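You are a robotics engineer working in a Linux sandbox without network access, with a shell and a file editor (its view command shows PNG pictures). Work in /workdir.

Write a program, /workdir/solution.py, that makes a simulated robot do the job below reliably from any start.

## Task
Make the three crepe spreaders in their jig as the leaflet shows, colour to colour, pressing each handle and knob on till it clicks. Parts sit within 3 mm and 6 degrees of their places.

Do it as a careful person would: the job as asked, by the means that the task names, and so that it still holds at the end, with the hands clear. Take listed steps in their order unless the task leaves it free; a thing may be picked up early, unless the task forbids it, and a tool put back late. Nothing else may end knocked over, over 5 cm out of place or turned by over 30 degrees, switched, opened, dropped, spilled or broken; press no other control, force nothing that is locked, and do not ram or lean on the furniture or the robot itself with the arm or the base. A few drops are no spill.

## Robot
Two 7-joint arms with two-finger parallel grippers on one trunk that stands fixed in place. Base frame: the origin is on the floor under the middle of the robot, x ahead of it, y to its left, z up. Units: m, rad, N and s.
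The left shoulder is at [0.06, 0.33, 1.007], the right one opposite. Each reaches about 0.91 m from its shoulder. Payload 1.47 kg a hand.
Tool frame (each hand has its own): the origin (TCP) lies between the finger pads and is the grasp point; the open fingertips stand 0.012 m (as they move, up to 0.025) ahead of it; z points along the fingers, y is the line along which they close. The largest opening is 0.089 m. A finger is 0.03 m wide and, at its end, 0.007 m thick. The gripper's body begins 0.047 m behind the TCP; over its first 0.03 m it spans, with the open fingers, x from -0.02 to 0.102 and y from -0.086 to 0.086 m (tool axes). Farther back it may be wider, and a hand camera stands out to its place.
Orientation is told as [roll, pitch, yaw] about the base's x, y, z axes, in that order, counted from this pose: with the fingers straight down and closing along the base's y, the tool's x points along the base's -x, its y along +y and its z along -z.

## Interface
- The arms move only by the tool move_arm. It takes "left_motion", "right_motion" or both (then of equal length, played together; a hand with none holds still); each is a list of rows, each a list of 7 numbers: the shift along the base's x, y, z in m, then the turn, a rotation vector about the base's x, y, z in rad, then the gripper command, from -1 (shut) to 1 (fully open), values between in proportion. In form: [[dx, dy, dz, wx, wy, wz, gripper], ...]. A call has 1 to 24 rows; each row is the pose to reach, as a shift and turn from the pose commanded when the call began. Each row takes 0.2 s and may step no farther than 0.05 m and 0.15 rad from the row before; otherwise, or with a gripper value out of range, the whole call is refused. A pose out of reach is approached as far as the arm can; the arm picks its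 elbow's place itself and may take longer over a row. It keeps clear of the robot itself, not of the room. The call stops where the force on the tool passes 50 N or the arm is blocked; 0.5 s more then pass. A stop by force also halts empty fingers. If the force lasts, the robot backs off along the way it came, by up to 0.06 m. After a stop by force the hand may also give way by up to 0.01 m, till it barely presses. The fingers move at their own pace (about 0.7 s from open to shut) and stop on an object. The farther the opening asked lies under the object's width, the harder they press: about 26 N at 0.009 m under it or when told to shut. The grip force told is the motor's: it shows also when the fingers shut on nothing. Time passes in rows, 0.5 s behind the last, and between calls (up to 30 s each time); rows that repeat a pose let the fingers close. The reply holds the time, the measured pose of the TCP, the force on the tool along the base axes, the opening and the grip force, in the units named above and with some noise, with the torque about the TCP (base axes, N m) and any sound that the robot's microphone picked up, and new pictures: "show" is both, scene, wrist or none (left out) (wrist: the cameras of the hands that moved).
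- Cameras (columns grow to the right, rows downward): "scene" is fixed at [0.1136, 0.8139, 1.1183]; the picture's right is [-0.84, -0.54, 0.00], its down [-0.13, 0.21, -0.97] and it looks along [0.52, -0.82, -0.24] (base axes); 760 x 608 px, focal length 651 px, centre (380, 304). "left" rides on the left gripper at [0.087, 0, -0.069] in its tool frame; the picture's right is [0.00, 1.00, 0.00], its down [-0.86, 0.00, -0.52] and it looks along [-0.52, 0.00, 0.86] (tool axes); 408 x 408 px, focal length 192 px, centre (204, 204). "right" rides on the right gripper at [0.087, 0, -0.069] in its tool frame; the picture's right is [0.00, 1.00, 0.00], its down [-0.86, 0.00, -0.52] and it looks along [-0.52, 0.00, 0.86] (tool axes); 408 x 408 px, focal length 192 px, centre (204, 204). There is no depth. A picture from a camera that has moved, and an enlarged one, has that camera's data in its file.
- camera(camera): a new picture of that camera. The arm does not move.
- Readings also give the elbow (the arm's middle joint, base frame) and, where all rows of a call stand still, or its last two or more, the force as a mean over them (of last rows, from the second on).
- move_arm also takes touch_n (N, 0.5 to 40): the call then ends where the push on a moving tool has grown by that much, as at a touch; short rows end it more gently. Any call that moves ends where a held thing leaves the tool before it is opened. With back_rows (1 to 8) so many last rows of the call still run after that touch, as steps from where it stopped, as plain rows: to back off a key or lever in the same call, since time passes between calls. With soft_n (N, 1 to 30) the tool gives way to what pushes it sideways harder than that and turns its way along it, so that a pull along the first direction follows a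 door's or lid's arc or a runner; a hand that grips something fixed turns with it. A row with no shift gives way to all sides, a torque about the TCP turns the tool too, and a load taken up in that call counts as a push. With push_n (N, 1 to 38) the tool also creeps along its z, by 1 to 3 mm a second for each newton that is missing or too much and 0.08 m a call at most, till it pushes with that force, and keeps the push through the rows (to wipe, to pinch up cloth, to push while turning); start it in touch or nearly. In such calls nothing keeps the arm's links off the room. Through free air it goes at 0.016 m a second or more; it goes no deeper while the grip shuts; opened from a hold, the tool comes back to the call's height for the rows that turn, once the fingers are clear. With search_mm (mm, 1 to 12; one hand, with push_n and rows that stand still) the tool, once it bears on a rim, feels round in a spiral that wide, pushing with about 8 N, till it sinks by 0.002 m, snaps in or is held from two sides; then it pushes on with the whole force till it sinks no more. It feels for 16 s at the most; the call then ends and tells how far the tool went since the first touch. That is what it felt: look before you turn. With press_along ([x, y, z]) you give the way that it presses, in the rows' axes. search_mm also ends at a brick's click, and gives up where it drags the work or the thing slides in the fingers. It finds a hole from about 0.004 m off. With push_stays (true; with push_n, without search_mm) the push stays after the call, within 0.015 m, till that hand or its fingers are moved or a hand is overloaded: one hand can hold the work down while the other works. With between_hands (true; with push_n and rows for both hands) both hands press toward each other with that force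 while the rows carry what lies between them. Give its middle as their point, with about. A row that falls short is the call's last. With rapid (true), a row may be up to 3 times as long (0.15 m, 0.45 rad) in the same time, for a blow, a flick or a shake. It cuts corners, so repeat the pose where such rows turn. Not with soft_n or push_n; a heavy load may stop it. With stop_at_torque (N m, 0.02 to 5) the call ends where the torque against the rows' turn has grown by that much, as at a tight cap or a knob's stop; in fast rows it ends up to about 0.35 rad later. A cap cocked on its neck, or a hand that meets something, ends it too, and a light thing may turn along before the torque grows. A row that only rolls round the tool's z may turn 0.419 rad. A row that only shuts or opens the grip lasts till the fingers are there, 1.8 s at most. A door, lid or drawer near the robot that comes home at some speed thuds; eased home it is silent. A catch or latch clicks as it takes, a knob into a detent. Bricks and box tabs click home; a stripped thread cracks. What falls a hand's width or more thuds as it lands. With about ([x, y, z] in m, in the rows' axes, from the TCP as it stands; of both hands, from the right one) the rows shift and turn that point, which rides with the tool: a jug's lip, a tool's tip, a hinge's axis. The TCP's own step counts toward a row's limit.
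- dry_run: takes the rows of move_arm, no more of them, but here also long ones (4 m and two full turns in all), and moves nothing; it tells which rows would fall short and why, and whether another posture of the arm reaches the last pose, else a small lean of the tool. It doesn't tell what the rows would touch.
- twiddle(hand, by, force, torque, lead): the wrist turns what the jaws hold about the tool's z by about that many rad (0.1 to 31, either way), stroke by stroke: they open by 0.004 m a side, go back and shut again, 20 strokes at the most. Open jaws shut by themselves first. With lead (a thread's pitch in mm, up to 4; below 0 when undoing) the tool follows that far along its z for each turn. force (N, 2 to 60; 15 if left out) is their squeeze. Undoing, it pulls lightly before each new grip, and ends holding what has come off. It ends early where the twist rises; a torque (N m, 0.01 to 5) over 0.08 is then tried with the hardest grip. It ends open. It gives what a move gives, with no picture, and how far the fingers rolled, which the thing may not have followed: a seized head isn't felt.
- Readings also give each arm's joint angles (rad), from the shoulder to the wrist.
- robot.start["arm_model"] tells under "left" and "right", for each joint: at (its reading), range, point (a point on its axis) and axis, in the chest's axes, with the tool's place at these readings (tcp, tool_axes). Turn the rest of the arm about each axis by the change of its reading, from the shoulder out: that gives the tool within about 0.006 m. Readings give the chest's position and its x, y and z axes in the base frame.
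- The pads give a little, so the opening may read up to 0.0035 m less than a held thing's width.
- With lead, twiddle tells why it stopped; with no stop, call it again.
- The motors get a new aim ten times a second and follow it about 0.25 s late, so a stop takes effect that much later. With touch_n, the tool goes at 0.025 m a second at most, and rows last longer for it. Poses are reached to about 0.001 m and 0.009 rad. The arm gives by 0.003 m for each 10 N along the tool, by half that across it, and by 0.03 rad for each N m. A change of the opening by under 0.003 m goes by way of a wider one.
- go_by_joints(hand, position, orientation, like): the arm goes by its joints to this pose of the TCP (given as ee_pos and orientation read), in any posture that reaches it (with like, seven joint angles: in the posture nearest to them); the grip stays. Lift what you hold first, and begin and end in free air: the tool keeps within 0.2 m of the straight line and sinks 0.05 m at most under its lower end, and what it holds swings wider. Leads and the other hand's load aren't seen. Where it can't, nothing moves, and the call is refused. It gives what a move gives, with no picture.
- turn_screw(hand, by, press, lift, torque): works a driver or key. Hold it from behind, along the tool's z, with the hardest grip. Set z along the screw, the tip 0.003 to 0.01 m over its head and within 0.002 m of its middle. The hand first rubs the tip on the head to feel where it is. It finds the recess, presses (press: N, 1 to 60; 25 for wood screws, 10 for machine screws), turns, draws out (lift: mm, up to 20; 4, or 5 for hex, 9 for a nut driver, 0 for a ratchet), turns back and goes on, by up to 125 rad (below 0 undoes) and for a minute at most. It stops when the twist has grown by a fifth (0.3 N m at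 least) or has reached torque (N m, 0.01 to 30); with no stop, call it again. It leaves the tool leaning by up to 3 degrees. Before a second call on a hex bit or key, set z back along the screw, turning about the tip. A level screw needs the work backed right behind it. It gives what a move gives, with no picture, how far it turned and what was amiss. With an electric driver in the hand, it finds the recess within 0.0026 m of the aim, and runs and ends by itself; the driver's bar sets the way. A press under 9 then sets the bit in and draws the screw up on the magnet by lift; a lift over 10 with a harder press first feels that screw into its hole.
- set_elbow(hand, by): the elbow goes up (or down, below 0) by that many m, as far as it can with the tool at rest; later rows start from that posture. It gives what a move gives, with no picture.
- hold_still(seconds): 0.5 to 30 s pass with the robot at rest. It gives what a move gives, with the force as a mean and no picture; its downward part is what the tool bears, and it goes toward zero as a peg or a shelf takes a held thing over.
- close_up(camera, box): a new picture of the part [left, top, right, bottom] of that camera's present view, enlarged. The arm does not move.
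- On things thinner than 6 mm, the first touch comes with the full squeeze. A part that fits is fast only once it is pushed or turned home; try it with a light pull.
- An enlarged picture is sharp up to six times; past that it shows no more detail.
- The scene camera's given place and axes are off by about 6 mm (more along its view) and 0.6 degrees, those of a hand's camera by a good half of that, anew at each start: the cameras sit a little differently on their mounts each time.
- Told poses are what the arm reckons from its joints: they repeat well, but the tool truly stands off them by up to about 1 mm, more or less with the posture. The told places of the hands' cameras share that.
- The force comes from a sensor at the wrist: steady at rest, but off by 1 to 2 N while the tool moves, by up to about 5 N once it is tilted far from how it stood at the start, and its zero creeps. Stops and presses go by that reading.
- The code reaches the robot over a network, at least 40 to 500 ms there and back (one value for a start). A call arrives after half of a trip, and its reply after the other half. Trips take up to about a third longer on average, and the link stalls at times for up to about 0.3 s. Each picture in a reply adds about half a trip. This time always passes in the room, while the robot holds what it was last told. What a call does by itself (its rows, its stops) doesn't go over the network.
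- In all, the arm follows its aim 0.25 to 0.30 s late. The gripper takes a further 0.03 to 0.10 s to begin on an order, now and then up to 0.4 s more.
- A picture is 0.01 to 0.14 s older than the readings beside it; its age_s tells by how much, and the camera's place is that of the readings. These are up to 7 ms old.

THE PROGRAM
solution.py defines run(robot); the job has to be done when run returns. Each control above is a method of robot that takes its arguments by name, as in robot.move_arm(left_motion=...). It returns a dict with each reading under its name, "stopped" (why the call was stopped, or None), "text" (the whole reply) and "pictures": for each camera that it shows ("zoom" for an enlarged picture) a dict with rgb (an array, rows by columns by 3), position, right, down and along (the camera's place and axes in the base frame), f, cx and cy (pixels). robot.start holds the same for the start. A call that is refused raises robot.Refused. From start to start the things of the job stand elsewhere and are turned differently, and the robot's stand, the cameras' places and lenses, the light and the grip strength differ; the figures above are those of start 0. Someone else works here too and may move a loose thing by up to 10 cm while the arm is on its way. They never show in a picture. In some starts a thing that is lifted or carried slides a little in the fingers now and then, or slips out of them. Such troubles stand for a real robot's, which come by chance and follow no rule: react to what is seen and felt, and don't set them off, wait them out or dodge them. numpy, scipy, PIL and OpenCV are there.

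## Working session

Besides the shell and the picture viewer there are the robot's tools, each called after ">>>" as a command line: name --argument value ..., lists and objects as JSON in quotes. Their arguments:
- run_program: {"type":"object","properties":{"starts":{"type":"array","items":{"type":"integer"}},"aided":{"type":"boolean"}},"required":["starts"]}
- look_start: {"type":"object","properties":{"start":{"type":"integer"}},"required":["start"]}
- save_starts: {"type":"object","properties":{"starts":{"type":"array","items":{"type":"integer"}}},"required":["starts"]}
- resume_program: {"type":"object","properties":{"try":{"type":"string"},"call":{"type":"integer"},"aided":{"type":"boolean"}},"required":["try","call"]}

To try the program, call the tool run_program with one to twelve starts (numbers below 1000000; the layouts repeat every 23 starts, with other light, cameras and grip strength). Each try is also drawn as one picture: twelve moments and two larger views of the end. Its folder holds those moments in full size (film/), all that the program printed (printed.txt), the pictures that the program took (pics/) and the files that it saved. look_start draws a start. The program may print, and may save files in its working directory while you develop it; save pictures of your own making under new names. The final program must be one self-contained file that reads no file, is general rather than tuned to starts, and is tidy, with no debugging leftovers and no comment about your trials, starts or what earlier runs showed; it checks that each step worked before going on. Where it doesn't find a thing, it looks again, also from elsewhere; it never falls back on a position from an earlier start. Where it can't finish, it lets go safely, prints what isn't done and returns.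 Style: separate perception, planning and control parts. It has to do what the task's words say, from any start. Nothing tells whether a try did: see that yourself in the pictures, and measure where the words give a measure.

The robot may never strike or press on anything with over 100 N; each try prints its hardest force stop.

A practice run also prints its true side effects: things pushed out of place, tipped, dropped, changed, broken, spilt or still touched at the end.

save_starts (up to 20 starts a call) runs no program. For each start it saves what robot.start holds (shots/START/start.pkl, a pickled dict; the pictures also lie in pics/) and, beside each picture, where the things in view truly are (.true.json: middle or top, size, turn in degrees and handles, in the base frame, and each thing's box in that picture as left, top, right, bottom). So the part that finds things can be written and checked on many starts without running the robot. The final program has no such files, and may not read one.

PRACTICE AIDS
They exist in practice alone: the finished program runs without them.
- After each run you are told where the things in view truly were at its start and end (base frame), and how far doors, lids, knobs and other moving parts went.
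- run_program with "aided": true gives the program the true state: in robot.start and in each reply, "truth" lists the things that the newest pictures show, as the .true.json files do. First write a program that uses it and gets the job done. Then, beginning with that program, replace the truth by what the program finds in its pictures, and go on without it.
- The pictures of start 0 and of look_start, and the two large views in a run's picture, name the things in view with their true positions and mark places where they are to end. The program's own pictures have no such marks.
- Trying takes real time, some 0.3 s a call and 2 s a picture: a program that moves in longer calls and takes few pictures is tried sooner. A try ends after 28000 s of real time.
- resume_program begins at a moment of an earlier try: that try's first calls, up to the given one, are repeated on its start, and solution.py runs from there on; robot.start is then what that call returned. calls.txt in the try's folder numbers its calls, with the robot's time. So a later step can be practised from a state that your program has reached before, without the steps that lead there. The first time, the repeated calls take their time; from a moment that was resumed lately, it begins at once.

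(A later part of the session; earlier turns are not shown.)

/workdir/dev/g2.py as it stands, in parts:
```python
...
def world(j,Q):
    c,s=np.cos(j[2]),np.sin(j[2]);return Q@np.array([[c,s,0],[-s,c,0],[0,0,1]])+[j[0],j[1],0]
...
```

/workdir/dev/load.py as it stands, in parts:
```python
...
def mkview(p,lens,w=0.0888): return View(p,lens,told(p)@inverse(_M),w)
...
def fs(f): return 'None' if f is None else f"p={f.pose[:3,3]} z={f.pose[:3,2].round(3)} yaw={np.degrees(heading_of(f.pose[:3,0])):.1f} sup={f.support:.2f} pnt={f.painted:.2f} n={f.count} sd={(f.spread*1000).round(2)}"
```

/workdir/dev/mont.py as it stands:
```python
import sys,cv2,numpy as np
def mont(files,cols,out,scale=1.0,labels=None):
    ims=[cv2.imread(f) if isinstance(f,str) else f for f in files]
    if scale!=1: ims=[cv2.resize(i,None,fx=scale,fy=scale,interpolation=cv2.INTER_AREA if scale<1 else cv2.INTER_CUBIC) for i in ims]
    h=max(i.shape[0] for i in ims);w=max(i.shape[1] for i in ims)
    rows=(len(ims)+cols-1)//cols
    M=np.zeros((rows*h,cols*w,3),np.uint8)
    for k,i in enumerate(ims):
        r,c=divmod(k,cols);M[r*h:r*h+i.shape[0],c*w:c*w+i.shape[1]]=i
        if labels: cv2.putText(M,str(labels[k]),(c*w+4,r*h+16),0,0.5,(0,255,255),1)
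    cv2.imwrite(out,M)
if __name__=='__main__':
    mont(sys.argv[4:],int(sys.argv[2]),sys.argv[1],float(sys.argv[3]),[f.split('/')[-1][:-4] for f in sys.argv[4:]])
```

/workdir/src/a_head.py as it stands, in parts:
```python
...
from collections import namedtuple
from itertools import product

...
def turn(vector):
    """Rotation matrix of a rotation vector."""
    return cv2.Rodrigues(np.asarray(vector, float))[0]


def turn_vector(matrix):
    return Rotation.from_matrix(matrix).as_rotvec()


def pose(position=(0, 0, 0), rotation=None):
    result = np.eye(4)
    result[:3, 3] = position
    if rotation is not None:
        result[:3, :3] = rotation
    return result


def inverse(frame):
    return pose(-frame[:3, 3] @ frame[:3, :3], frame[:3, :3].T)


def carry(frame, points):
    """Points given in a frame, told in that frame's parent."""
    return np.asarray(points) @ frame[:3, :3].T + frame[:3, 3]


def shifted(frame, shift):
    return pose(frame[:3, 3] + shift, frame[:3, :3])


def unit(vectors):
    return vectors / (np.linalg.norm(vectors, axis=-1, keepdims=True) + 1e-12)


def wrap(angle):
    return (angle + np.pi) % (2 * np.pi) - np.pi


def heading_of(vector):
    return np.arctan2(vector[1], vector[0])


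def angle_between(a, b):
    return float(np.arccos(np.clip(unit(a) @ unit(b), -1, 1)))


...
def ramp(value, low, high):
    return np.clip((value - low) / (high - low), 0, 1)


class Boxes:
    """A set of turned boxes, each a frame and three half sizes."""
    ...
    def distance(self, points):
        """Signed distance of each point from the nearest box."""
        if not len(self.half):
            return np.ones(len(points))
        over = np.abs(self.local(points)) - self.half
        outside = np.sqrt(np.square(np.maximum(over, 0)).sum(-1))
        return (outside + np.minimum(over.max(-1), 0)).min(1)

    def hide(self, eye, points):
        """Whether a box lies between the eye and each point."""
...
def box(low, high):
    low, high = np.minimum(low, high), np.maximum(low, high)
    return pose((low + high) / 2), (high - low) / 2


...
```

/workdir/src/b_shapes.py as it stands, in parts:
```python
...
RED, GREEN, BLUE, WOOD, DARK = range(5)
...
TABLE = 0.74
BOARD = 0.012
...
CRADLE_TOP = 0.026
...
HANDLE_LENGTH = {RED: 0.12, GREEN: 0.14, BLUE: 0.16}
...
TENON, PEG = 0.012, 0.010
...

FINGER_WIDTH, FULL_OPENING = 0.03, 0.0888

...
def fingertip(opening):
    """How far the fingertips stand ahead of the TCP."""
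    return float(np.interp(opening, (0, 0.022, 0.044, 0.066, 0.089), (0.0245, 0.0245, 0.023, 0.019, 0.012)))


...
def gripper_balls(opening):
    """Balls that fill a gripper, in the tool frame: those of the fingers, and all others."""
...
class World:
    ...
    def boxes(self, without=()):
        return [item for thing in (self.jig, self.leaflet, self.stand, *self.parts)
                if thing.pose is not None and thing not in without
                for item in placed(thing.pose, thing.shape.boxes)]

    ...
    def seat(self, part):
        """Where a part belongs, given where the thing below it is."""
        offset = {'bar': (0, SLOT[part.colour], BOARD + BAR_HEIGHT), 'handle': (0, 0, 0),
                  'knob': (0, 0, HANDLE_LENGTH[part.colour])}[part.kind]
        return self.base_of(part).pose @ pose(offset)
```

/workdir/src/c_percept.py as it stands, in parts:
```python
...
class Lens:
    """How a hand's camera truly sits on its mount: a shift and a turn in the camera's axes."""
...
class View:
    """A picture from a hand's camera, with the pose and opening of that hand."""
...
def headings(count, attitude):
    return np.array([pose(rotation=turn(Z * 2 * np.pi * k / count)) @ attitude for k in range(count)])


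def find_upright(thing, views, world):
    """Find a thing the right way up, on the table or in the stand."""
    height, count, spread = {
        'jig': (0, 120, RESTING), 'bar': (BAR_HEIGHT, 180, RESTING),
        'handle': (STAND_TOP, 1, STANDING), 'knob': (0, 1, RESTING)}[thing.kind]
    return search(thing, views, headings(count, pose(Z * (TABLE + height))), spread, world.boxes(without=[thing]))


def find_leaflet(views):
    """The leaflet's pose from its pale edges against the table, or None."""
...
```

View /workdir/dev/m1.png

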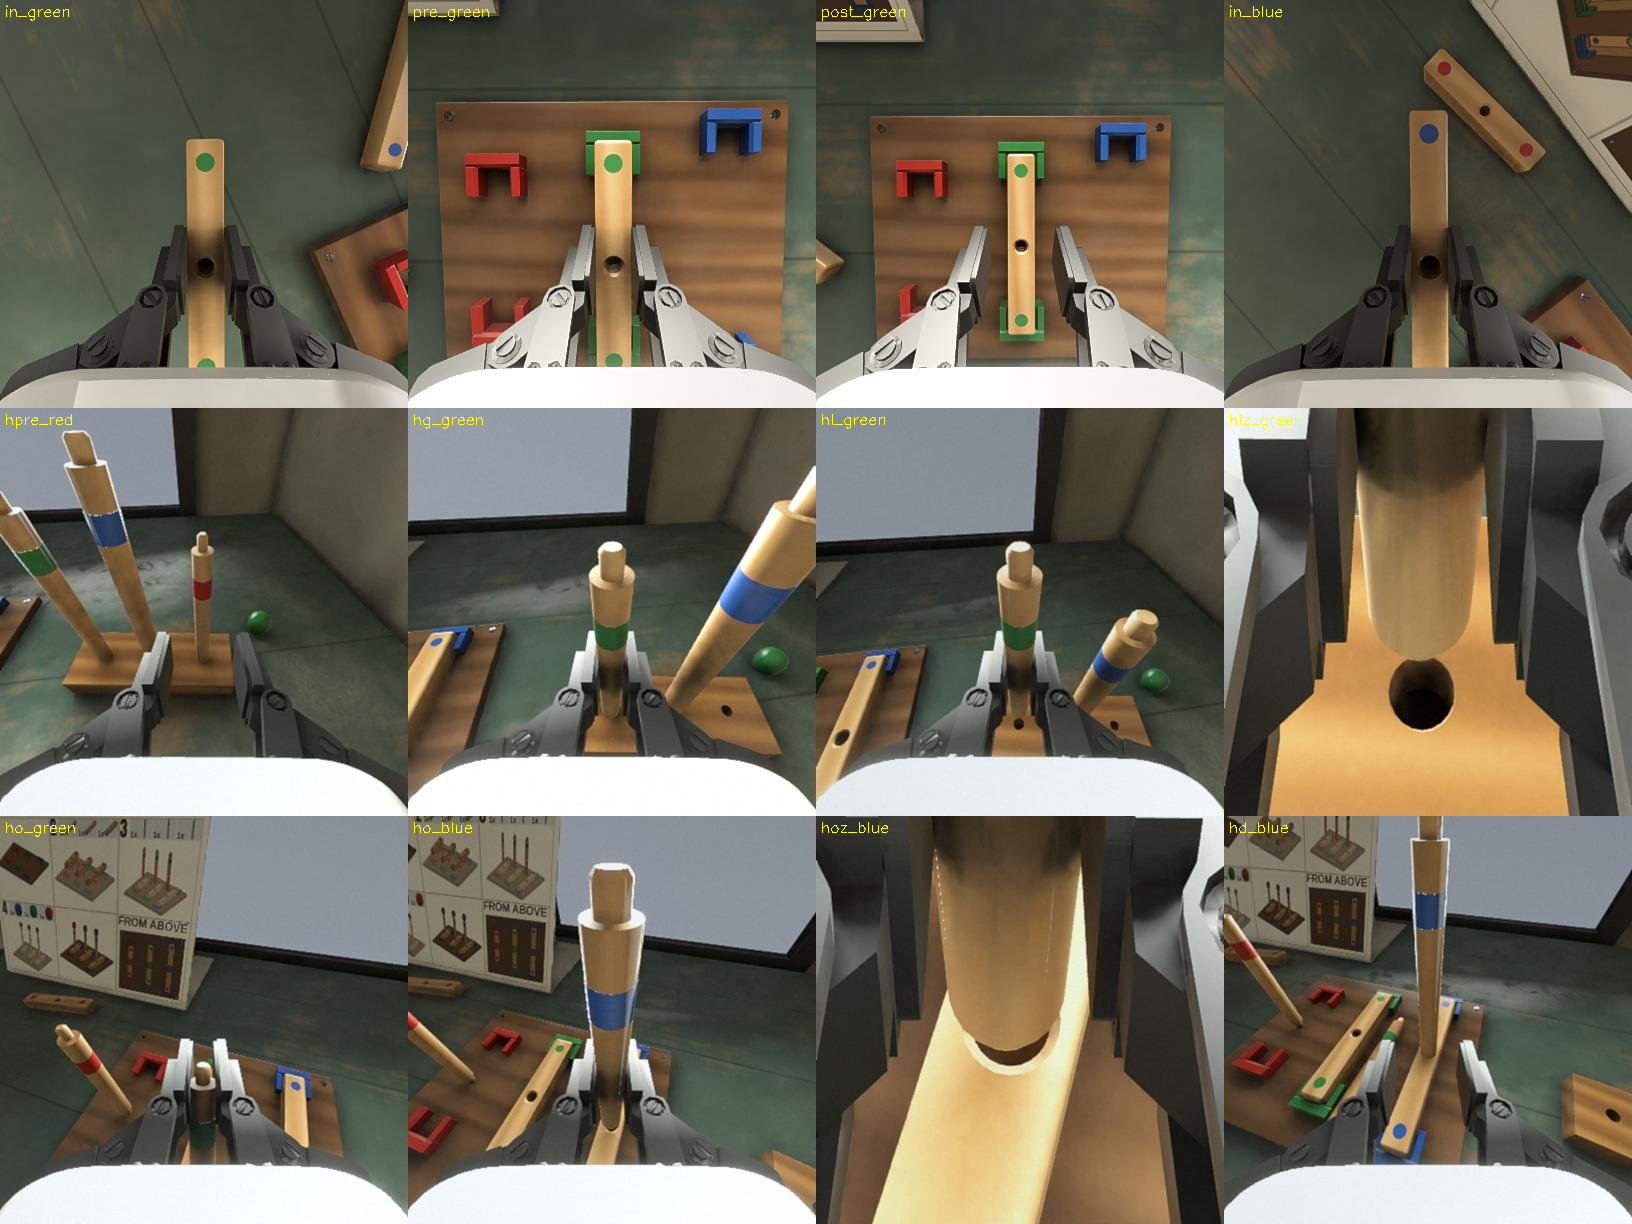

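```bash
cd /workdir; cat > src/d_plan.py <<'E'
# ======================================================================================
# Planning
# ======================================================================================

Style = namedtuple('Style', 'grip opening cost')
Pick = namedtuple('Pick', 'arm grip opening watch')
Place = namedtuple('Place', 'goal spin watch')

EASY_POSTURE = np.array([0, 0, 0, 1.5, 0, 1.0, 0])
WATCH_DISTANCE = 0.065
LIFT = 0.04
# How deep a part goes into its seat, and from how far above and before it the seat is looked at.
ENTRY = {'bar': CRADLE_TOP - BOARD, 'handle': TENON, 'knob': PEG}
SEAT_WATCH = {'bar': (0.042, 0.0), 'handle': (0.04, 0.025), 'knob': (0.028, 0.04)}


def attitude(heading, tilt):
    """A tool's rotation: the fingers lean from straight down toward a heading, the camera on top."""
    return turn(Z * heading) @ turn(-Y * tilt) @ np.diag([1.0, -1.0, -1.0])


def balls_at(frames, balls):
    """Balls that ride on each of many frames."""
    centres = np.einsum('nij,kj->nki', frames[:, :3, :3], balls[:, :3]) + frames[:, None, :3, 3]
    return np.concatenate([centres, np.broadcast_to(balls[:, 3:], centres.shape[:2] + (1,))], -1)


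def straight(start, goal, step=0.025, long_way=False):
    """Poses along a line, after the start; the turn is split into one about the vertical and a lean."""
    quaternion = Rotation.from_matrix(goal[:3, :3] @ start[:3, :3].T).as_quat()
    twist = wrap(2 * np.arctan2(quaternion[2], quaternion[3]))
    lean = turn_vector(turn(-Z * twist) @ goal[:3, :3] @ start[:3, :3].T)
    if long_way:
        twist -= np.copysign(2 * np.pi, twist)
    shift = goal[:3, 3] - start[:3, 3]
    count = int(max(np.linalg.norm(shift) / step, np.hypot(twist, np.linalg.norm(lean)) / (4 * step))) + 1
    return [pose(start[:3, 3] + share * shift, turn(Z * share * twist) @ turn(share * lean) @ start[:3, :3])
            for share in np.arange(1, count + 1) / count]


def detours(start, goal):
    """Paths between two poses, the short and low ones first."""
    low, high = sorted((start[2, 3], goal[2, 3]))
    lines = [([], [])]
    for height, front in product((low, high, high + 0.03, high + 0.08, high + 0.15, high + 0.24), (9, 0.53, 0.44)):
        sides = []
        for end in (start, goal):
            raised = shifted(end, Z * max(height - end[2, 3], 0))
            drawn = shifted(raised, X * min(front - end[0, 3], 0))
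            sides.append([raised, drawn, shifted(drawn, Z * (height - drawn[2, 3]))])
        if height < 1.2 and (front > 1 or max(start[0, 3], goal[0, 3]) > front):
            lines.append((sides[0], sides[1][::-1]))

    def effort(line):
        points = np.array([corner[:3, 3] for corner in (start, *line[0], *line[1], goal)])
        return np.linalg.norm(np.diff(points, axis=0), axis=1) @ (points[1:, 2] + points[:-1, 2] - 2 * TABLE + 0.1)

    far_round = angle_between(start[:3, 1], goal[:3, 1]) > 1.6
    for long_way, (out, back) in product((False, True)[:1 + far_round], sorted(lines, key=effort)):
        corners, path = [start, *out, *back, goal], []
        for k, (a, b) in enumerate(zip(corners, corners[1:])):
            if not np.allclose(a, b, atol=1e-4):
                path += straight(a, b, long_way=long_way and k == len(out)) + [b]
        yield np.array(path or [goal])


class Arm:
    """The joints of one arm, as the robot describes them, and the state they are in."""

    def __init__(self, start, side):
        model = start['arm_model'][side]
        chest = pose(start['chest position'], np.array(start['chest axes']).T)
        self.side, self.outward = side, 1 if side == 'left' else -1
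        self.zero, self.limits = np.array(model['at']), np.array(model['range'])
        self.points = carry(chest, model['point'])
        self.axes = unit(np.array(model['axis']) @ chest[:3, :3].T)
        self.skews = np.cross(np.eye(3), self.axes[:, None])
        self.zero_tool = chest @ pose(model['tcp'], np.array(model['tool_axes']).T)
        self.home = pose((0.38, 0.38 * self.outward, 1.08), attitude(-0.25 * self.outward, 0.7))
        self.home_joints = self.solve(self.home[None], EASY_POSTURE[None])[0][0]
        self.tool, self.joints = self.zero_tool, self.zero

    def forward(self, joints):
        """Tool poses, and the points and directions of the joints' axes, for many postures."""
        angles = (joints - self.zero)[..., None, None]
        turns = np.eye(3) + np.sin(angles) * self.skews + (1 - np.cos(angles)) * (self.skews @ self.skews)
        frames = np.tile(np.eye(4), (len(joints), 7, 1, 1))
        frames[..., :3, :3] = turns
        frames[..., :3, 3] = self.points - np.einsum('nkij,kj->nki', turns, self.points)
        for k in range(1, 7):
            frames[:, k] = frames[:, k - 1] @ frames[:, k]
        points = np.einsum('nkij,kj->nki', frames[..., :3, :3], self.points) + frames[..., :3, 3]
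        return frames[:, 6] @ self.zero_tool, points, np.einsum('nkij,kj->nki', frames[..., :3, :3], self.axes)

    def solve(self, tools, joints, steps=40):
        """The postures nearest to the given ones that reach the tool poses, and which of them do."""
        for _ in range(steps):
            now, points, axes = self.forward(joints)
            turns = turn_vector(tools[:, :3, :3] @ now[:, :3, :3].transpose(0, 2, 1))
            error = np.hstack([tools[:, :3, 3] - now[:, :3, 3], 0.3 * turns])
            reached = np.linalg.norm(error, axis=1) < 0.001
            if reached.all():
                break
            columns = np.concatenate([np.cross(axes, now[:, None, :3, 3] - points), 0.3 * axes], -1)
            square = columns.transpose(0, 2, 1) @ columns + 1e-4 * np.eye(6)
            step = (columns @ np.linalg.solve(square, error[..., None]))[..., 0]
            step /= np.maximum(np.abs(step).max(1, keepdims=True) / 0.3, 1)
            joints = np.clip(joints + step, *self.limits.T)
        return joints, reached

    def slack(self, joints):
        """How far each posture is from a joint's limit or a stretched elbow."""
        to_limits = np.minimum(joints - self.limits[:, 0], self.limits[:, 1] - joints)
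        return np.minimum(to_limits.min(-1), joints[..., 3] - 0.55)

    def track(self, path, joints):
        """The postures that the arm takes along a path, or None if it can't follow."""
        postures, least = [], min(0.05, self.slack(joints) - 0.02)
        for tool in path:
            (joints,), (reached,) = self.solve(tool[None], joints[None], 6)
            if not reached or self.slack(joints) < least:
                return None
            postures.append(joints)
        return np.array(postures)

    def balls(self, joints):
        """Balls that fill the arm from the elbow to the wrist, with a margin, for many postures."""
        _, points, axes = self.forward(joints)
        elbow, wrist = points[:, 3], points[:, 4]
        bend = wrist + axes[:, 4] * np.sum((elbow - wrist) * axes[:, 4], 1, keepdims=True)
        corner = points[:, 6] + axes[:, 6] * np.sum((wrist - points[:, 6]) * axes[:, 6], 1, keepdims=True)
        balls = [(corner, 0.06), (wrist + 0.025 * axes[:, 5], 0.068), (wrist - 0.025 * axes[:, 5], 0.068),
                 *((wrist + share * (bend - wrist), 0.08) for share in (0.2, 0.4, 0.6, 0.8)), (elbow, 0.095)]
        return np.stack([np.column_stack([centre, np.full(len(joints), radius)]) for centre, radius in balls], 1)


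class Room:
    """Tells how much room an arm has, with its fingers at some opening and perhaps a part in them."""

    def __init__(self, world, arm, opening, without=(), part=None, hold=None):
        self.arm = arm
        fingers, body = gripper_balls(opening)
        self.hand = np.vstack([fingers + (0, 0, 0, 0.001), body + (0, 0, 0, 0.005)])
        if part is not None:
            self.hand = np.vstack([self.hand, balls_at(hold[None], part.shape.balls)[0]])
        idle = -arm.outward
        others = [box((0, 0.3 * idle, 1.05), (0.5, 0.6 * idle, 1.6)), box((0, -2, 0), (2, -0.74, 2))]
        self.things = Boxes(world.boxes(without) + others)
        self.trunk = Boxes([box((-0.3, -0.4, 0), (0.13, 0.4, 1.07))])

    def gaps(self, balls, trunk=True):
        """For each set of balls, the least gap to the things and to the table."""
        centres, radii = balls[..., :3].reshape(-1, 3), balls[..., 3]
        away = np.concatenate([self.things.distance(centres[k:k + 5000]) for k in range(0, len(centres), 5000)])
        if trunk:
            away = np.minimum(away, self.trunk.distance(centres))
        return (away.reshape(radii.shape) - radii).min(1), (balls[..., 2] - radii).min(1) - TABLE

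    def of_hand(self, tools):
        return np.minimum(*self.gaps(balls_at(np.asarray(tools), self.hand)))

    def of_arm(self, postures):
        balls = self.arm.balls(postures)
        return np.minimum.reduce([*self.gaps(balls[:, :3]), *self.gaps(balls[:, 3:], trunk=False)])

    def crowding(self, tools):
        """A cost for each tool pose that grows as the hand nears things; infinite where it touches."""
        cost = np.full(len(tools), np.inf)
        possible = np.flatnonzero(tools[:, 2, 2] < 0.15)
        if len(possible):
            things, table = self.gaps(balls_at(tools[possible], self.hand))
            cost[possible] = np.where(np.minimum(things, table) > 0, 1.5 * ramp(-things, -0.012, 0) ** 2, np.inf)
        return cost

    def strain(self, tools, cost):
        """Adds to finite costs how awkward each tool pose is for the arm."""
        cost, possible = cost.copy(), np.flatnonzero(np.isfinite(cost))
        if len(possible):
            joints, reached = self.arm.solve(tools[possible], np.tile(self.arm.home_joints, (len(possible), 1)))
            slack, room = self.arm.slack(joints), self.of_arm(joints)
            awkward = (2 * ramp(-slack, -0.5, 0) ** 2 + ramp(-room, -0.03, 0)
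                       + 0.04 * np.square(joints[:, ::2]).sum(1))
            cost[possible] += np.where(reached & (slack > 0.08) & (room > 0), awkward, np.inf)
        return cost

    def follow(self, path, joints, need=0.0):
        """The posture at the end of a path, or None if the path is blocked or out of reach."""
        if np.any(self.of_hand(path) < need):
            return None
        postures = self.arm.track(path, joints)
        if postures is None or self.of_arm(postures).min() < min(0, self.of_arm(joints[None])[0] - 0.003):
            return None
        return postures[-1]

    def routes(self, start, joints, goal):
        """Clear paths to a goal, each with the posture at its end."""
        first, last = self.of_hand([start, goal])
        for path in detours(start, goal):
            from_start, from_goal = (np.linalg.norm(path[:, :3, 3] - end[:3, 3], axis=1) for end in (start, goal))
            need = np.minimum(np.minimum(first + 0.2 * from_start, last + 0.2 * from_goal), 0.025) - 0.004
            end = self.follow(path, joints, need)
            if end is not None:
                yield path, end


# ---- Grasps --------------------------------------------------------------------------

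def spins(part):
    """The turns that leave a part looking the same."""
    return headings(2 if part.kind == 'bar' else 24, np.eye(4))


def styles(part):
    """Ways to hold a part: the tool's pose in the part's frame, the opening before, and a cost."""
    if part.kind == 'bar':
        spots = [(part.middle + X * x, 25 * abs(x)) for x in (0, -0.02, 0.02)]
        tilts, best, depths = (0, 0.2, 0.35, 0.5, 0.65, 0.8, 0.95), 0.5, (0.007, 0.0045, 0.002, -0.001)
    elif part.kind == 'handle':
        spots = [(Z * (HANDLE_LENGTH[part.colour] / 2 + z), 20 * abs(z - 0.005)) for z in (0.005, -0.012, 0.025, 0.045)]
        tilts, best, depths = (1.0, 1.15, 1.3, 1.45, 1.57), 1.25, (0.017, 0.008, 0.0045, 0.0025)
    else:
        spots = [(part.middle, 0)]
        tilts, best, depths = (0.25, 0.45, 0.65, 0.85, 1.05, 1.25, 1.45), 0.75, (0.011, 0.009, 0.006)
    found = []
    for (spot, off_centre), tilt, (rank, depth), (spare, tight) in product(
            spots, tilts, enumerate(depths), ((0.02, 0), (0.008, 1.2))):
        low_side = 0 if part.kind == 'handle' else -0.008 * min(1, 2 * np.sin(tilt))
        grip = pose(spot, attitude(0, tilt)) @ pose((-low_side, 0, depth - fingertip(part.width)))
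        found.append(Style(grip, part.width + spare, off_centre + abs(tilt - best) + 0.35 * rank + tight))
    return found


def ways_out(tool):
    """Directions in which an open hand can come to a part or leave it, the better one first."""
    back = -tool[:3, 2]
    return (Z, back) if back[2] > 0.6 else (back, Z)


def seat_watch(part, tool):
    """From where a hand that holds a part looks at its seat, given the hand's pose when the part is home."""
    above, before = SEAT_WATCH[part.kind]
    return shifted(tool, Z * above - before * unit(np.cross(Z, tool[:3, 1])))


class Planner:
    def __init__(self, world, arms):
        self.world, self.arms = world, arms

    def costs(self, arm, part, frames, choices, without):
        """For each style and each pose of a part: the cost of having the hand there, open and shut."""
        tools = np.array([frames @ style.grip for style in choices])
        shut = Room(self.world, arm, part.width, without)
        cost = np.zeros(tools.shape[:2])
        for opening in {style.opening for style in choices}:
            rows = np.array([style.opening == opening for style in choices])
            crowding = Room(self.world, arm, opening, without).crowding(tools[rows].reshape(-1, 4, 4))
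            cost[rows] = crowding.reshape(-1, len(frames))
        tools = tools.reshape(-1, 4, 4)
        lowest = (balls_at(tools, shut.hand) @ (0, 0, 1, -1)).min(1)
        return shut.strain(tools, np.where(lowest > TABLE, cost.ravel(), np.inf)).reshape(cost.shape)

    def pick(self, part, goals):
        """The best way to take a part so that it can be brought to one of the goals, or None."""
        choices, turns = styles(part), spins(part)
        options = []
        for arm in self.arms:
            taking = self.costs(arm, part, part.pose @ turns, choices, [part])
            usable = np.flatnonzero(np.isfinite(taking).any(1))
            usable = sorted(usable, key=lambda k: choices[k].cost + taking[k].min())[:60]
            if usable:
                frames = (np.array(goals)[:, None] @ turns).reshape(-1, 4, 4)
                leaving = self.costs(arm, part, frames, [choices[k] for k in usable], [part]).min(1)
                options += [(choices[k].cost + taking[k, s] + last, arm, choices[k], turns[s])
                            for k, last in zip(usable, leaving) for s in np.argsort(taking[k])[:4]]
        options = sorted((option for option in options if np.isfinite(option[0])), key=lambda option: option[0])
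        for _, arm, style, spin in options[:12] + options[12::6][:12]:
            pick = self.rehearse(arm, part, spin @ style.grip, style.opening, goals)
            if pick:
                return pick
        return None

    def rehearse(self, arm, part, grip, opening, goals):
        """Goes through a whole transfer in thought; gives the pick if all of it works."""
        tool, hold = part.pose @ grip, inverse(grip)
        beside = Room(self.world, arm, opening, [part])
        for way in ways_out(tool):
            watch = shifted(tool, way * WATCH_DISTANCE)
            if beside.of_hand(straight(watch, tool, 0.008)).min() < 0:
                continue
            for _, joints in islice(Room(self.world, arm, opening).routes(arm.tool, arm.joints, watch), 1):
                lifted = shifted(tool, Z * LIFT)
                joints = beside.follow(straight(watch, tool, 0.015) + straight(tool, lifted, 0.015), joints)
                if joints is not None and self.place(arm, part, hold, goals, lifted, joints):
                    return Pick(arm, grip, opening, watch)
        return None

    def place(self, arm, part, hold, goals, start, joints):
        """The best way to bring a held part to one of the goals and leave it there, or None."""
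        options = list(product(goals, spins(part)))
        tools = np.array([goal @ spin @ inverse(hold) for goal, spin in options])
        released = Room(self.world, arm, part.width + 0.008, [part])
        loaded = Room(self.world, arm, part.width, [part], part, hold)
        swing = np.linalg.norm(turn_vector(tools[:, :3, :3] @ start[:3, :3].T), axis=1)
        travel = np.linalg.norm(tools[:, :3, 3] - start[:3, 3], axis=1)
        cost = released.strain(tools, released.crowding(tools) + 0.25 * swing + travel)
        for k in np.argsort(cost)[:4]:
            if np.isfinite(cost[k]):
                watch = seat_watch(part, tools[k])
                above = shifted(tools[k], Z * (watch[2, 3] - tools[k][2, 3]))
                for _, end in islice(loaded.routes(start, joints, watch), 1):
                    if released.follow(straight(watch, above) + straight(above, tools[k], 0.01), end) is not None:
                        return Place(*options[k], watch)
        return None

    def viewpoints(self, arm, point, distance, opening, shown=()):
        """Tool poses from which an arm's camera sees a point: easy ones, and unlike the views shown."""
        sight = unit(np.array([-0.38, 0, 0.925]))
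        bearing = heading_of(point - arm.points[0])
        rotations = [attitude(bearing + aside, tilt) for aside, tilt in product(
            np.arange(-0.9, 0.91, 0.3), (0.15, 0.4, 0.65, 0.9, 1.15))]
        eyes = np.array([point - distance * rotation @ sight for rotation in rotations])
        tools = np.array([pose(eye - rotation @ CAMERA_MOUNT, rotation) for eye, rotation in zip(eyes, rotations)])
        room = Room(self.world, arm, opening)
        cost = np.where(room.of_hand(tools) > 0.025, 0.0, np.inf)
        cost += 3 * Boxes(self.world.boxes()).hide(point + 0.03 * Z, eyes)
        for view in shown:
            unlike = np.linalg.norm(turn_vector(tools[:, :3, :3] @ view.tool[:3, :3].T), axis=1)
            cost += 3 * ramp(-unlike - 3 * np.linalg.norm(eyes - view.pose[:3, 3], axis=1), -1.5, 0) ** 2
        cost = room.strain(tools, cost)
        return [(cost[k], tools[k]) for k in np.argsort(cost)[:6] if np.isfinite(cost[k])]


E
sed -i 's/from itertools import product/from itertools import islice, product/' src/a_head.py
sed -i 's/^FINGER_WIDTH, FULL_OPENING = 0.03, 0.0888/FULL_OPENING = 0.0888\nCAMERA_MOUNT = np.array([0.087, 0, -0.069])/' src/b_shapes.py
cat > dev/pl1.py <<'E'
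exec(open('/workdir/dev/load.py').read())
COL={'short':RED,'medium':GREEN,'long':BLUE,'red':RED,'green':GREEN,'blue':BLUE}
def truth_of(n):
    T={}
    for f in glob.glob(f'/workdir/shots/{n}/pics/*.true.json'):
        d=json.load(open(f))
        for t in (d['things'] if isinstance(d,dict) else d): T[t['name']]=t
    return T
if __name__=='__main__':
    print(json.dumps(truth_of(15),indent=0)[:1500])
E
python3 dev/pl1.py | tr '\n' ' '; cat dev/summ.py
```

```text
{ "short spreader bar": { "name": "short spreader bar", "centre": [ 0.71, 0.169, 0.75 ], "size": [ 0.022, 0.12, 0.02 ], "yaw": -166.0, "tilt": 0, "foot_top_z": [ 0.74, 0.76 ], "box": [ 213, 215, 271, 238 ] }, "medium spreader bar": { "name": "medium spreader bar", "centre": [ 0.449, 0.1, 0.75 ], "size": [ 0.022, 0.15, 0.02 ], "yaw": -32.0, "tilt": 0, "foot_top_z": [ 0.74, 0.76 ], "box": [ 160, 37, 257, 119 ] }, "long spreader bar": { "name": "long spreader bar", "centre": [ 0.617, 0.319, 0.75 ], "size": [ 0.022, 0.18, 0.02 ], "yaw": 23.0, "tilt": 0, "foot_top_z": [ 0.74, 0.76 ], "box": [ 276, 163, 382, 209 ] }, "short spreader handle": { "name": "short spreader handle", "centre": [ 0.654, -0.436, 0.821 ], "size": [ 0.013, 0.013, 0.142 ], "yaw": -115.0, "tilt": 0, "foot_top_z": [ 0.75, 0.892 ] }, "red handle knob": { "name": "red handle knob", "centre": [ 0.68, -0.259, 0.755 ], "size": [ 0.026, 0.026, 0.029 ], "yaw": -63.0, "tilt": 0, "foot_top_z": [ 0.74, 0.769 ], "box": [ 23, 209, 43, 224 ] }, "medium spreader handle": { "name": "medium spreader handle", "centre": [ 0.696, -0.346, 0.831 ], "size": [ 0.015, 0.015, 0.162 ], "yaw": -115.0, "tilt": 0, "foot_top_z": [ 0.75, 0.912 ] }, "green handle knob": { "name": "green handle knob", "centre": [ 0.52, -0.335, 0.755 ], "size": [ 0.026, 0.026, 0.029 ], "yaw": -139.0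, "tilt": 0, "foot_top_z": [ 0.74, 0.769 ] }, "long spreader handle": { "name": "long spreader handle", "centre": [ 0.675, -0.391, 0.841 ], "size": [ 0.017, 0.017, 0.1 import json,pickle,glob,numpy as np
for s in range(26):
    T={}
    for c in ['scene','left','right']:
        for t in json.load(open(f'shots/{s}/pics/000_{c}.true.json'))['things']:
            T[t['name']]=t
    st=pickle.load(open(f'shots/{s}/start.pkl','rb'))
    print('==',s,'L',st['left_ee_pos'],'R',st['right_ee_pos'],'cam',st['pictures']['scene']['position'],st['pictures']['scene']['f'],st['pictures']['left']['f'],st['pictures']['right']['f'],st['chest position'])
    print('   ',' | '.join(f"{n.replace('spreader ','').replace('handle knob','knob')} {t['centre'][0]:.3f},{t['centre'][1]:.3f},{t['centre'][2]:.3f} {t['yaw']:.0f}" for n,t in sorted(T.items(),key=lambda a:a[0].split()[::-1])))
    if s<3: print({n:t['size'] for n,t in T.items()})
```

```bash
cd /workdir; ls -la src; cat > dev/lay.py <<'E'
exec(open('/workdir/dev/load.py').read())
COL={'short':RED,'medium':GREEN,'long':BLUE,'red':RED,'green':GREEN,'blue':BLUE}
def truth_of(n):
    T={}
    for f in glob.glob(f'/workdir/shots/{n}/pics/*.true.json'):
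        for t in json.load(open(f))['things']: T[t['name']]=t
    return T
def world_of(n):
    w=World();T=truth_of(n)
    for name,t in T.items():
        k=name.split();c=np.array(t['centre']);yaw=np.radians(t['yaw'])
        if k[-1]=='bar': w.bars[COL[k[0]]].pose=pose((*c[:2],.76),turn(Z*(yaw+np.pi/2)))
        elif k[-1]=='handle': w.handles[COL[k[0]]].pose=pose((*c[:2],.762)); w.stand.pose=pose((*c[:2],TABLE),turn(Z*yaw)) if k[0]=='long' else w.stand.pose
        elif k[-1]=='knob': w.knobs[COL[k[0]]].pose=pose((*c[:2],TABLE))
    return w
if __name__=='__main__':
    out={}
    for n in range(23):
        s=pickle.load(open(f'/workdir/shots/{n}/start.pkl','rb'));w=world_of(n)
        V=[mkview(s['pictures'][c],Lens()) for c in ('left','right')]
        sc=View(s['pictures']['scene'],Lens(),pose((0,0,5)),0.08)
        lf=find_leaflet(V);w.leaflet.pose=lf
        f=find_upright(w.jig,V,w)
        f2=find_upright(w.jig,[sc],w) if f is None else None
        print(n,fs(f),'|',fs(f2),'|',None if lf is None else (lf[:3,3],round(heading_of(lf[:3,0]),2)))
        out[n]=((f or f2).pose if (f or f2) else None,lf)
    pickle.dump(out,open('/workdir/dev/jigs.pkl','wb'))
E
time python3 dev/lay.py
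```

```text
total 64
drwxr-xr-x 2 agent agent  4096 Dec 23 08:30 .
drwxr-xr-x 8 agent agent  4096 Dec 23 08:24 ..
-rw-r--r-- 1 agent agent  3821 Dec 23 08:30 a_head.py
-rw-r--r-- 1 agent agent 11027 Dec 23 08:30 b_shapes.py
-rw-r--r-- 1 agent agent 17514 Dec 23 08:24 c_percept.py
-rw-r--r-- 1 agent agent 18211 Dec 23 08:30 d_plan.py
0 p=[ 0.6408 -0.075   0.7398] z=[-0.001 -0.001  1.   ] yaw=0.4 sup=0.71 pnt=0.70 n=141 sd=[0.55 0.37 0.43 2.85 2.83 4.34] | None | (array([0.836, 0.224, 0.74 ]), np.float64(-0.02))
1 None | p=[ 0.6343 -0.0963  0.7402] z=[-0.002 -0.     1.   ] yaw=-0.5 sup=0.86 pnt=0.85 n=133 sd=[0.71 1.3  0.48 2.22 2.29 3.85] | (array([0.766, 0.108, 0.74 ]), np.float64(0.08))
2 p=[ 0.6427 -0.0282  0.739 ] z=[-0.001  0.002  1.   ] yaw=0.0 sup=0.56 pnt=0.55 n=161 sd=[0.41 0.28 0.36 2.59 2.64 3.13] | None | (array([0.798, 0.346, 0.74 ]), np.float64(-0.02))
3 p=[0.638  0.0799 0.7398] z=[-0.001  0.     1.   ] yaw=0.3 sup=0.61 pnt=0.61 n=178 sd=[0.47 0.3  0.4  2.81 2.72 3.71] | None | (array([0.824, 0.383, 0.74 ]), np.float64(-0.09))
4 p=[0.6378 0.0261 0.7404] z=[-0.002 -0.002  1.   ] yaw=0.2 sup=0.87 pnt=0.86 n=253 sd=[0.34 0.22 0.32 2.58 2.51 2.63] | None | (array([0.822, 0.278, 0.74 ]), np.float64(0.09))
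5 p=[0.6417 0.0823 0.7401] z=[ 0.001 -0.002  1.   ] yaw=0.6 sup=0.76 pnt=0.75 n=218 sd=[0.42 0.26 0.35 2.67 2.67 3.18] | None | (array([0.748, 0.364, 0.74 ]), np.float64(0.21))
6 None | p=[ 0.6699 -0.0878  0.7402] z=[-0.001  0.001  1.   ] yaw=1.3 sup=0.68 pnt=0.66 n=77 sd=[0.58 1.79 0.49 2.59 2.66 4.86] | (array([0.832, 0.205, 0.74 ]), np.float64(0.07))
7 None | p=[0.631  0.0312 0.7395] z=[ 0.002 -0.003  1.   ] yaw=0.3 sup=0.87 pnt=0.86 n=173 sd=[0.86 0.89 0.47 2.03 2.05 2.77] | (array([0.798, 0.181, 0.74 ]), np.float64(0.16))
8 p=[0.6364 0.0725 0.7395] z=[ 0.001 -0.     1.   ] yaw=-0.3 sup=0.65 pnt=0.65 n=206 sd=[0.4  0.24 0.34 2.69 2.65 3.07] | None | (array([0.776, 0.522, 0.74 ]), np.float64(0.19))
9 p=[0.6375 0.0258 0.7402] z=[ 0.001 -0.001  1.   ] yaw=0.0 sup=0.75 pnt=0.74 n=207 sd=[0.41 0.24 0.34 2.68 2.68 3.1 ] | None | (array([0.828, 0.486, 0.74 ]), np.float64(-0.07))
10 p=[0.6382 0.0735 0.739 ] z=[-0.     0.003  1.   ] yaw=0.2 sup=0.60 pnt=0.60 n=174 sd=[0.42 0.3  0.37 2.59 2.62 3.09] | None | (array([0.77 , 0.425, 0.74 ]), np.float64(-0.09))
11 p=[0.6378 0.0243 0.7404] z=[ 0. -0.  1.] yaw=0.2 sup=0.70 pnt=0.70 n=200 sd=[0.45 0.26 0.34 2.62 2.66 3.26] | None | (array([0.826, 0.327, 0.74 ]), np.float64(-0.06))
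12 p=[0.6371 0.1285 0.7406] z=[-0.001 -0.002  1.   ] yaw=-0.1 sup=0.81 pnt=0.80 n=244 sd=[0.35 0.21 0.35 2.64 2.56 2.6 ] | None | (array([0.836, 0.441, 0.74 ]), np.float64(0.0))
13 None | p=[0.6397 0.0865 0.7397] z=[ 0.    -0.003  1.   ] yaw=-0.1 sup=0.74 pnt=0.73 n=126 sd=[0.85 1.06 0.48 2.33 2.32 3.63] | (array([0.776, 0.302, 0.74 ]), np.float64(0.03))
14 p=[0.643  0.0263 0.7406] z=[-0.    -0.001  1.   ] yaw=-0.2 sup=0.67 pnt=0.66 n=202 sd=[0.35 0.22 0.31 2.58 2.52 2.6 ] | None | (array([0.79, 0.52, 0.74]), np.float64(0.19))
15 p=[ 0.6405 -0.0754  0.7388] z=[ 0.001 -0.004  1.   ] yaw=0.1 sup=0.79 pnt=0.78 n=224 sd=[0.29 0.22 0.26 2.39 2.35 2.37] | None | (array([0.792, 0.168, 0.74 ]), np.float64(-0.03))
16 p=[ 0.639  -0.0721  0.7402] z=[ 0.001 -0.001  1.   ] yaw=-0.2 sup=0.62 pnt=0.61 n=114 sd=[0.48 0.42 0.36 2.7  2.72 4.49] | None | (array([0.804, 0.175, 0.74 ]), np.float64(-0.02))
17 None | None | (array([0.834, 0.383, 0.74 ]), np.float64(0.0))
18 p=[0.6417 0.0298 0.7396] z=[-0.001 -0.     1.   ] yaw=-0.3 sup=0.64 pnt=0.64 n=198 sd=[0.45 0.31 0.43 2.83 2.7  3.66] | None | (array([0.802, 0.22 , 0.74 ]), np.float64(0.17))
19 None | None | (array([0.832, 0.235, 0.74 ]), np.float64(-0.07))
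20 p=[ 0.6396 -0.0708  0.7401] z=[ 0.    -0.001  1.   ] yaw=-0.0 sup=0.74 pnt=0.74 n=197 sd=[0.36 0.28 0.33 2.71 2.65 3.25] | None | (array([0.832, 0.267, 0.74 ]), np.float64(-0.01))
21 p=[0.6393 0.078  0.7402] z=[0. 0. 1.] yaw=0.2 sup=0.75 pnt=0.75 n=223 sd=[0.46 0.24 0.38 2.74 2.64 3.09] | None | (array([0.762, 0.447, 0.74 ]), np.float64(0.16))
22 p=[0.6389 0.0262 0.7391] z=[-0.001 -0.001  1.   ] yaw=-0.2 sup=0.82 pnt=0.81 n=242 sd=[0.41 0.25 0.38 2.74 2.61 3.18] | None | (array([0.828, 0.291, 0.74 ]), np.float64(-0.01))
real	0m54.547s
user	0m51.882s
sys	0m0.606s
```

```bash
cd /workdir; cat > dev/pl1.py <<'E'
import sys
__name__='x'
exec(open('/workdir/dev/lay.py').read())
JY={0:-.074,1:-.074,2:-.025,3:.077,4:.026,5:.08,6:-.074,7:.026,8:.075,9:.026,10:.075,11:.026,12:.127,13:.08,14:.026,15:-.074,16:-.074,17:.15,18:.026,19:.026,20:-.074,21:.077,22:.026}
def ht(R):
    f=np.cross(Z,R[:3,1]);return np.round([heading_of(f),np.arctan2(R[:3,2]@unit(f),-R[2,2])],2)
for n in map(int,sys.argv[1:]):
    s=pickle.load(open(f'/workdir/shots/{n}/start.pkl','rb'));w=world_of(n)
    w.jig.pose=pose((.64,JY[n],TABLE));w.leaflet.pose=pose((.828,JY[n]+.3,TABLE))
    arms=[Arm(s,a) for a in('left','right')]
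    for a in arms: a.tool,a.joints=a.home,a.home_joints
    P=Planner(w,arms)
    for part in w.parts:
        t=time.time();goal=w.seat(part)
        p=P.pick(part,[goal])
        if p is None: print(n,part,'NO PLAN',part.pose[:3,3],round(time.time()-t,1))
        else:
            tool=part.pose@p.grip;q=p.arm.solve(tool[None],p.arm.home_joints[None])[0][0]
            pl=P.place(p.arm,part,inverse(p.grip),[goal],shifted(tool,Z*LIFT),q)
            print(n,part,p.arm.side,'pick',ht(tool),'tcp',p.grip[:3,3],'open',round(p.opening-part.width,3),'place',pl and ht(pl.goal@pl.spin@p.grip),'q',q.round(1),round(time.time()-t,1))
        part.pose=goal
E
time python3 dev/pl1.py 0 9
```

```text
0 red bar left pick [-1.45  0.35] tcp [-0.0017  0.      0.0107] open 0.02 place [0.   0.35] q [ 0.3  1.2 -0.6  0.9  0.9  1.2 -1.8] 1.1
0 green bar right pick [1.13 0.5 ] tcp [-0.0029  0.      0.0112] open 0.02 place [0.  0.5] q [ 0.4  0.6  0.4  2.2 -0.2 -0.  -0.2] 1.2
0 blue bar right pick [0.89 0.5 ] tcp [-0.0029  0.      0.0112] open 0.02 place [0.  0.5] q [ 0.6  1.1  0.1  1.2  0.2  0.4 -0.4] 1.6
0 red handle right pick [0.26 1.15] tcp [-0.0066 -0.0018  0.0681] open 0.02 place [0.52 1.15] q [ 1.6 -1.2 -2.   2.5 -0.2 -0.6 -1.2] 8.6
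0 green handle right pick [-0.26  1.15] tcp [-0.0066  0.0018  0.0781] open 0.02 place [-0.    1.15] q [ 0.4  0.7 -0.2  2.4  0.5 -1.   0.1] 8.6
0 blue handle right pick [-0.26  1.3 ] tcp [-0.007   0.0019  0.087 ] open 0.02 place [-0.   1.3] q [ 0.5  0.8 -0.5  2.4  0.3 -1.2  0.4] 9.2
0 red knob right pick [-0.26  0.65] tcp [-0.0016  0.0004  0.0299] open 0.02 place [0.26 0.65] q [ 0.3  0.4 -0.3  2.7  0.1 -0.6  0.2] 2.8
0 green knob right pick [-0.26  0.65] tcp [-0.0016  0.0004  0.0299] open 0.02 place [-0.    0.65] q [-0.3  0.6 -0.   2.1 -0.2 -0.3  0.2] 2.9
0 blue knob left pick [-1.05  0.65] tcp [-0.0008  0.0014  0.0299] open 0.02 place [-1.57  0.65] q [ 0.8  0.8  0.2  1.9  0.3 -0.2 -0.4] 3.2
9 red bar left pick [-1.48  0.5 ] tcp [ 0.0029 -0.      0.0112] open 0.02 place [-0.   0.5] q [ 0.2  1.2 -0.8  1.1  1.2  1.4 -2.1] 1.1
9 green bar right pick [0.63 0.  ] tcp [0.   0.   0.01] open 0.02 place [0. 0.] q [ 0.3  0.6  0.6  1.9 -0.5  0.8  0.6] 0.7
9 blue bar left pick [-0.16  0.35] tcp [-0.0017  0.      0.0107] open 0.02 place [0.   0.35] q [ 0.3  0.4 -0.2  2.3  0.6  0.1 -0.6] 1.0
9 red handle right pick [0.79 1.3 ] tcp [-0.0136 -0.0136  0.0903] open 0.02 place [0.52 1.3 ] q [ 2.  -1.5 -1.8  1.9 -0.1 -0.  -1.5] 64.8
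9 green handle left pick [-0.52  1.15] tcp [-0.0059  0.0034  0.0781] open 0.02 place [-0.26  1.15] q [ 0.8  1.1 -0.1  1.3  0.5 -0.5 -0.3] 7.0
9 blue handle right pick [0.  1.3] tcp [-0.0072  0.      0.087 ] open 0.02 place [0.26 1.3 ] q [ 0.7  0.9 -0.5  2.   0.3 -1.   0.3] 9.6
9 red knob right pick [-0.52  0.65] tcp [-0.0014  0.0008  0.0299] open 0.02 place None q [-0.1  0.4  0.2  2.7  0.7 -0.6 -0.2] 4.2
9 green knob right pick [0.26 0.65] tcp [-0.0016 -0.0004  0.0299] open 0.02 place [0.26 0.65] q [ 0.5  0.4  0.1  2.7  0.4 -0.6 -0.1] 3.3
9 blue knob NO PLAN [0.799 0.062 0.74 ] 7.2
real	2m19.175s
user	3m54.468s
sys	0m1.045s
```

```bash
cd /workdir; python3 - <<'E'
import re
s=open('src/d_plan.py').read()
s=s.replace("EASY_POSTURE = np.array([0, 0, 0, 1.5, 0, 1.0, 0])","EASY_POSTURE = np.array([0, 0.7, 0, 2.0, 0, 0.0, 0])")
s=s.replace("np.tile(self.arm.home_joints, (len(possible), 1))","np.tile(EASY_POSTURE, (len(possible), 1))")
s=s.replace("""        possible = np.flatnonzero(tools[:, 2, 2] < 0.15)
        if len(possible):
            things, table = self.gaps(balls_at(tools[possible], self.hand))
            cost[possible] = np.where(np.minimum(things, table) > 0, 1.5 * ramp(-things, -0.012, 0) ** 2, np.inf)
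        return cost
""","""        balls = balls_at(tools, self.hand)
        possible = np.flatnonzero((tools[:, 2, 2] < 0.15) & ((balls[..., 2] - balls[..., 3]).min(1) > TABLE))
        if len(possible):
            gap = self.gaps(balls[possible])[0]
            cost[possible] = np.where(gap > 0, 1.5 * ramp(-gap, -0.012, 0) ** 2, np.inf)
        return cost
""")
old=s[s.index("    def pick(self, part, goals):"):s.index("    def rehearse(")]
new='''    def pick(self, part, goals):
        """The best way to take a part so that it can be brought to one of the goals, or None."""
        turns, choices = spins(part), sorted(styles(part), key=lambda style: style.cost)
        frames = (np.array(goals)[:, None] @ turns).reshape(-1, 4, 4)
        for tier in (choices[:14], choices[14:70], choices[70:]):
            options = []
            for arm in self.arms if tier else ():
                taking = self.costs(arm, part, part.pose @ turns, tier)
                usable = np.flatnonzero(np.isfinite(taking).any(1))
                if len(usable):
                    leaving = self.costs(arm, part, frames, [tier[k] for k in usable]).min(1)
                    options += [(tier[k].cost + taking[k, s] + last, arm, tier[k], turns[s])
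                                for k, last in zip(usable, leaving) for s in np.argsort(taking[k])[:4]]
            options = sorted((option for option in options if np.isfinite(option[0])), key=lambda option: option[0])
            for _, arm, style, spin in options[:4] + options[4::5][:8]:
                pick = self.rehearse(arm, part, spin @ style.grip, style.opening, goals)
                if pick:
                    return pick
        return None

'''
s=s.replace(old,new)
s=s.replace("def costs(self, arm, part, frames, choices, without):","def costs(self, arm, part, frames, choices):").replace("shut = Room(self.world, arm, part.width, without)","shut = Room(self.world, arm, part.width, [part])").replace("crowding = Room(self.world, arm, opening, without)","crowding = Room(self.world, arm, opening, [part])")
open('src/d_plan.py','w').write(s)
s=open('dev/pl1.py').read()
s=s.replace("p.arm.home_joints[None]","EASY_POSTURE[None]").replace("    P=Planner(w,arms)","    P=Planner(w,arms);print([a.home_joints for a in arms])")
open('dev/pl1.py','w').write(s)
E
export OMP_NUM_THREADS=1 OPENBLAS_NUM_THREADS=1; time python3 dev/pl1.py 0 9
```

```text
[array([-0.5713, -1.0486,  0.126 ,  2.717 ,  0.67  ,  1.004 , -0.9627]), array([-0.5729, -1.0484,  0.1249,  2.7167,  0.6695,  1.0047, -0.9637])]
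0 red bar left pick [-1.45  0.5 ] tcp [-0.0029  0.      0.0112] open 0.02 place [0.  0.5] q [-0.4  1.3  0.9  1.  -0.4  1.  -1.3] 0.4
0 green bar right pick [1.13 0.5 ] tcp [-0.0029  0.      0.0112] open 0.02 place [0.  0.5] q [ 0.4  0.6  0.4  2.2 -0.2 -0.  -0.2] 0.6
0 blue bar right pick [0.89 0.5 ] tcp [-0.0029  0.      0.0112] open 0.02 place [0.  0.5] q [ 0.5  1.1  0.2  1.2 -0.2  0.4 -0.2] 0.7
0 red handle right pick [0.26 1.15] tcp [-0.0066 -0.0018  0.0681] open 0.02 place [0.26 1.15] q [-0.9  0.8  0.4  2.4 -0.8 -0.9 -0.2] 2.4
0 green handle right pick [-0.52  1.15] tcp [-0.0059  0.0034  0.0781] open 0.02 place [-0.    1.15] q [ 1.   0.9 -0.7  2.3  1.  -0.7  0.2] 1.6
0 blue handle right pick [0.26 1.3 ] tcp [-0.007  -0.0019  0.087 ] open 0.02 place [0.52 1.3 ] q [-0.7  0.8  0.3  2.4 -0.6 -1.2 -0.2] 1.9
0 red knob right pick [-0.26  0.65] tcp [-0.0016  0.0004  0.0299] open 0.02 place [-0.    0.65] q [ 0.2  0.4 -0.2  2.7  0.2 -0.6  0.1] 1.5
0 green knob right pick [-0.26  0.65] tcp [-0.0016  0.0004  0.0299] open 0.02 place [-0.    0.65] q [-0.3  0.6  0.   2.1 -0.  -0.3 -0. ] 1.6
0 blue knob left pick [-1.31  0.65] tcp [-0.0004  0.0016  0.0299] open 0.02 place [-1.57  0.65] q [ 0.5  0.8  0.5  1.9 -0.3 -0.1 -0.3] 1.5
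[array([-0.5721, -1.0484,  0.1258,  2.7166,  0.6702,  1.0045, -0.9636]), array([-0.5726, -1.049 ,  0.1244,  2.7167,  0.6689,  1.0052, -0.9634])]
9 red bar left pick [-1.48  0.5 ] tcp [ 0.0029 -0.      0.0112] open 0.02 place [-0.   0.5] q [-0.7  1.2  0.9  1.1 -0.4  1.1 -1.5] 0.2
9 green bar right pick [0.63 0.5 ] tcp [-0.0029  0.      0.0112] open 0.02 place [0.  0.5] q [ 1.2  0.5 -0.3  2.3  0.3 -0.1  0.1] 0.3
9 blue bar left pick [-0.16  0.5 ] tcp [-0.0029  0.      0.0112] open 0.02 place [0.  0.5] q [-0.1  0.4  0.1  2.4 -0.1 -0.2 -0.1] 0.5
9 red handle right pick [1.05 1.15] tcp [-0.0091 -0.0158  0.0732] open 0.02 place [1.05 1.15] q [-1.1  1.7  1.4  1.6 -0.7  0.5 -1.1] 49.7
9 green handle left pick [-0.79  1.15] tcp [-0.0048  0.0048  0.0781] open 0.02 place [-0.26  1.15] q [ 0.4  1.1  0.3  1.4 -0.2 -0.5 -0.1] 1.3
9 blue handle right pick [0.26 1.3 ] tcp [-0.007  -0.0019  0.087 ] open 0.02 place [0.26 1.3 ] q [-0.   0.9  0.2  2.  -0.2 -1.  -0.1] 2.5
9 red knob right pick [0.26 0.85] tcp [-0.0045 -0.0012  0.0292] open 0.02 place [0.26 0.85] q [-1.   0.6  0.3  2.7 -0.8 -0.8 -0.3] 5.1
9 green knob right pick [0.52 0.65] tcp [-0.0014 -0.0008  0.0299] open 0.02 place [-0.    0.65] q [ 0.1  0.4  0.2  2.7 -0.1 -0.6 -0.1] 1.3
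9 blue knob NO PLAN [0.799 0.062 0.74 ] 2.0
real	1m15.517s
user	1m7.006s
sys	0m7.847s
```

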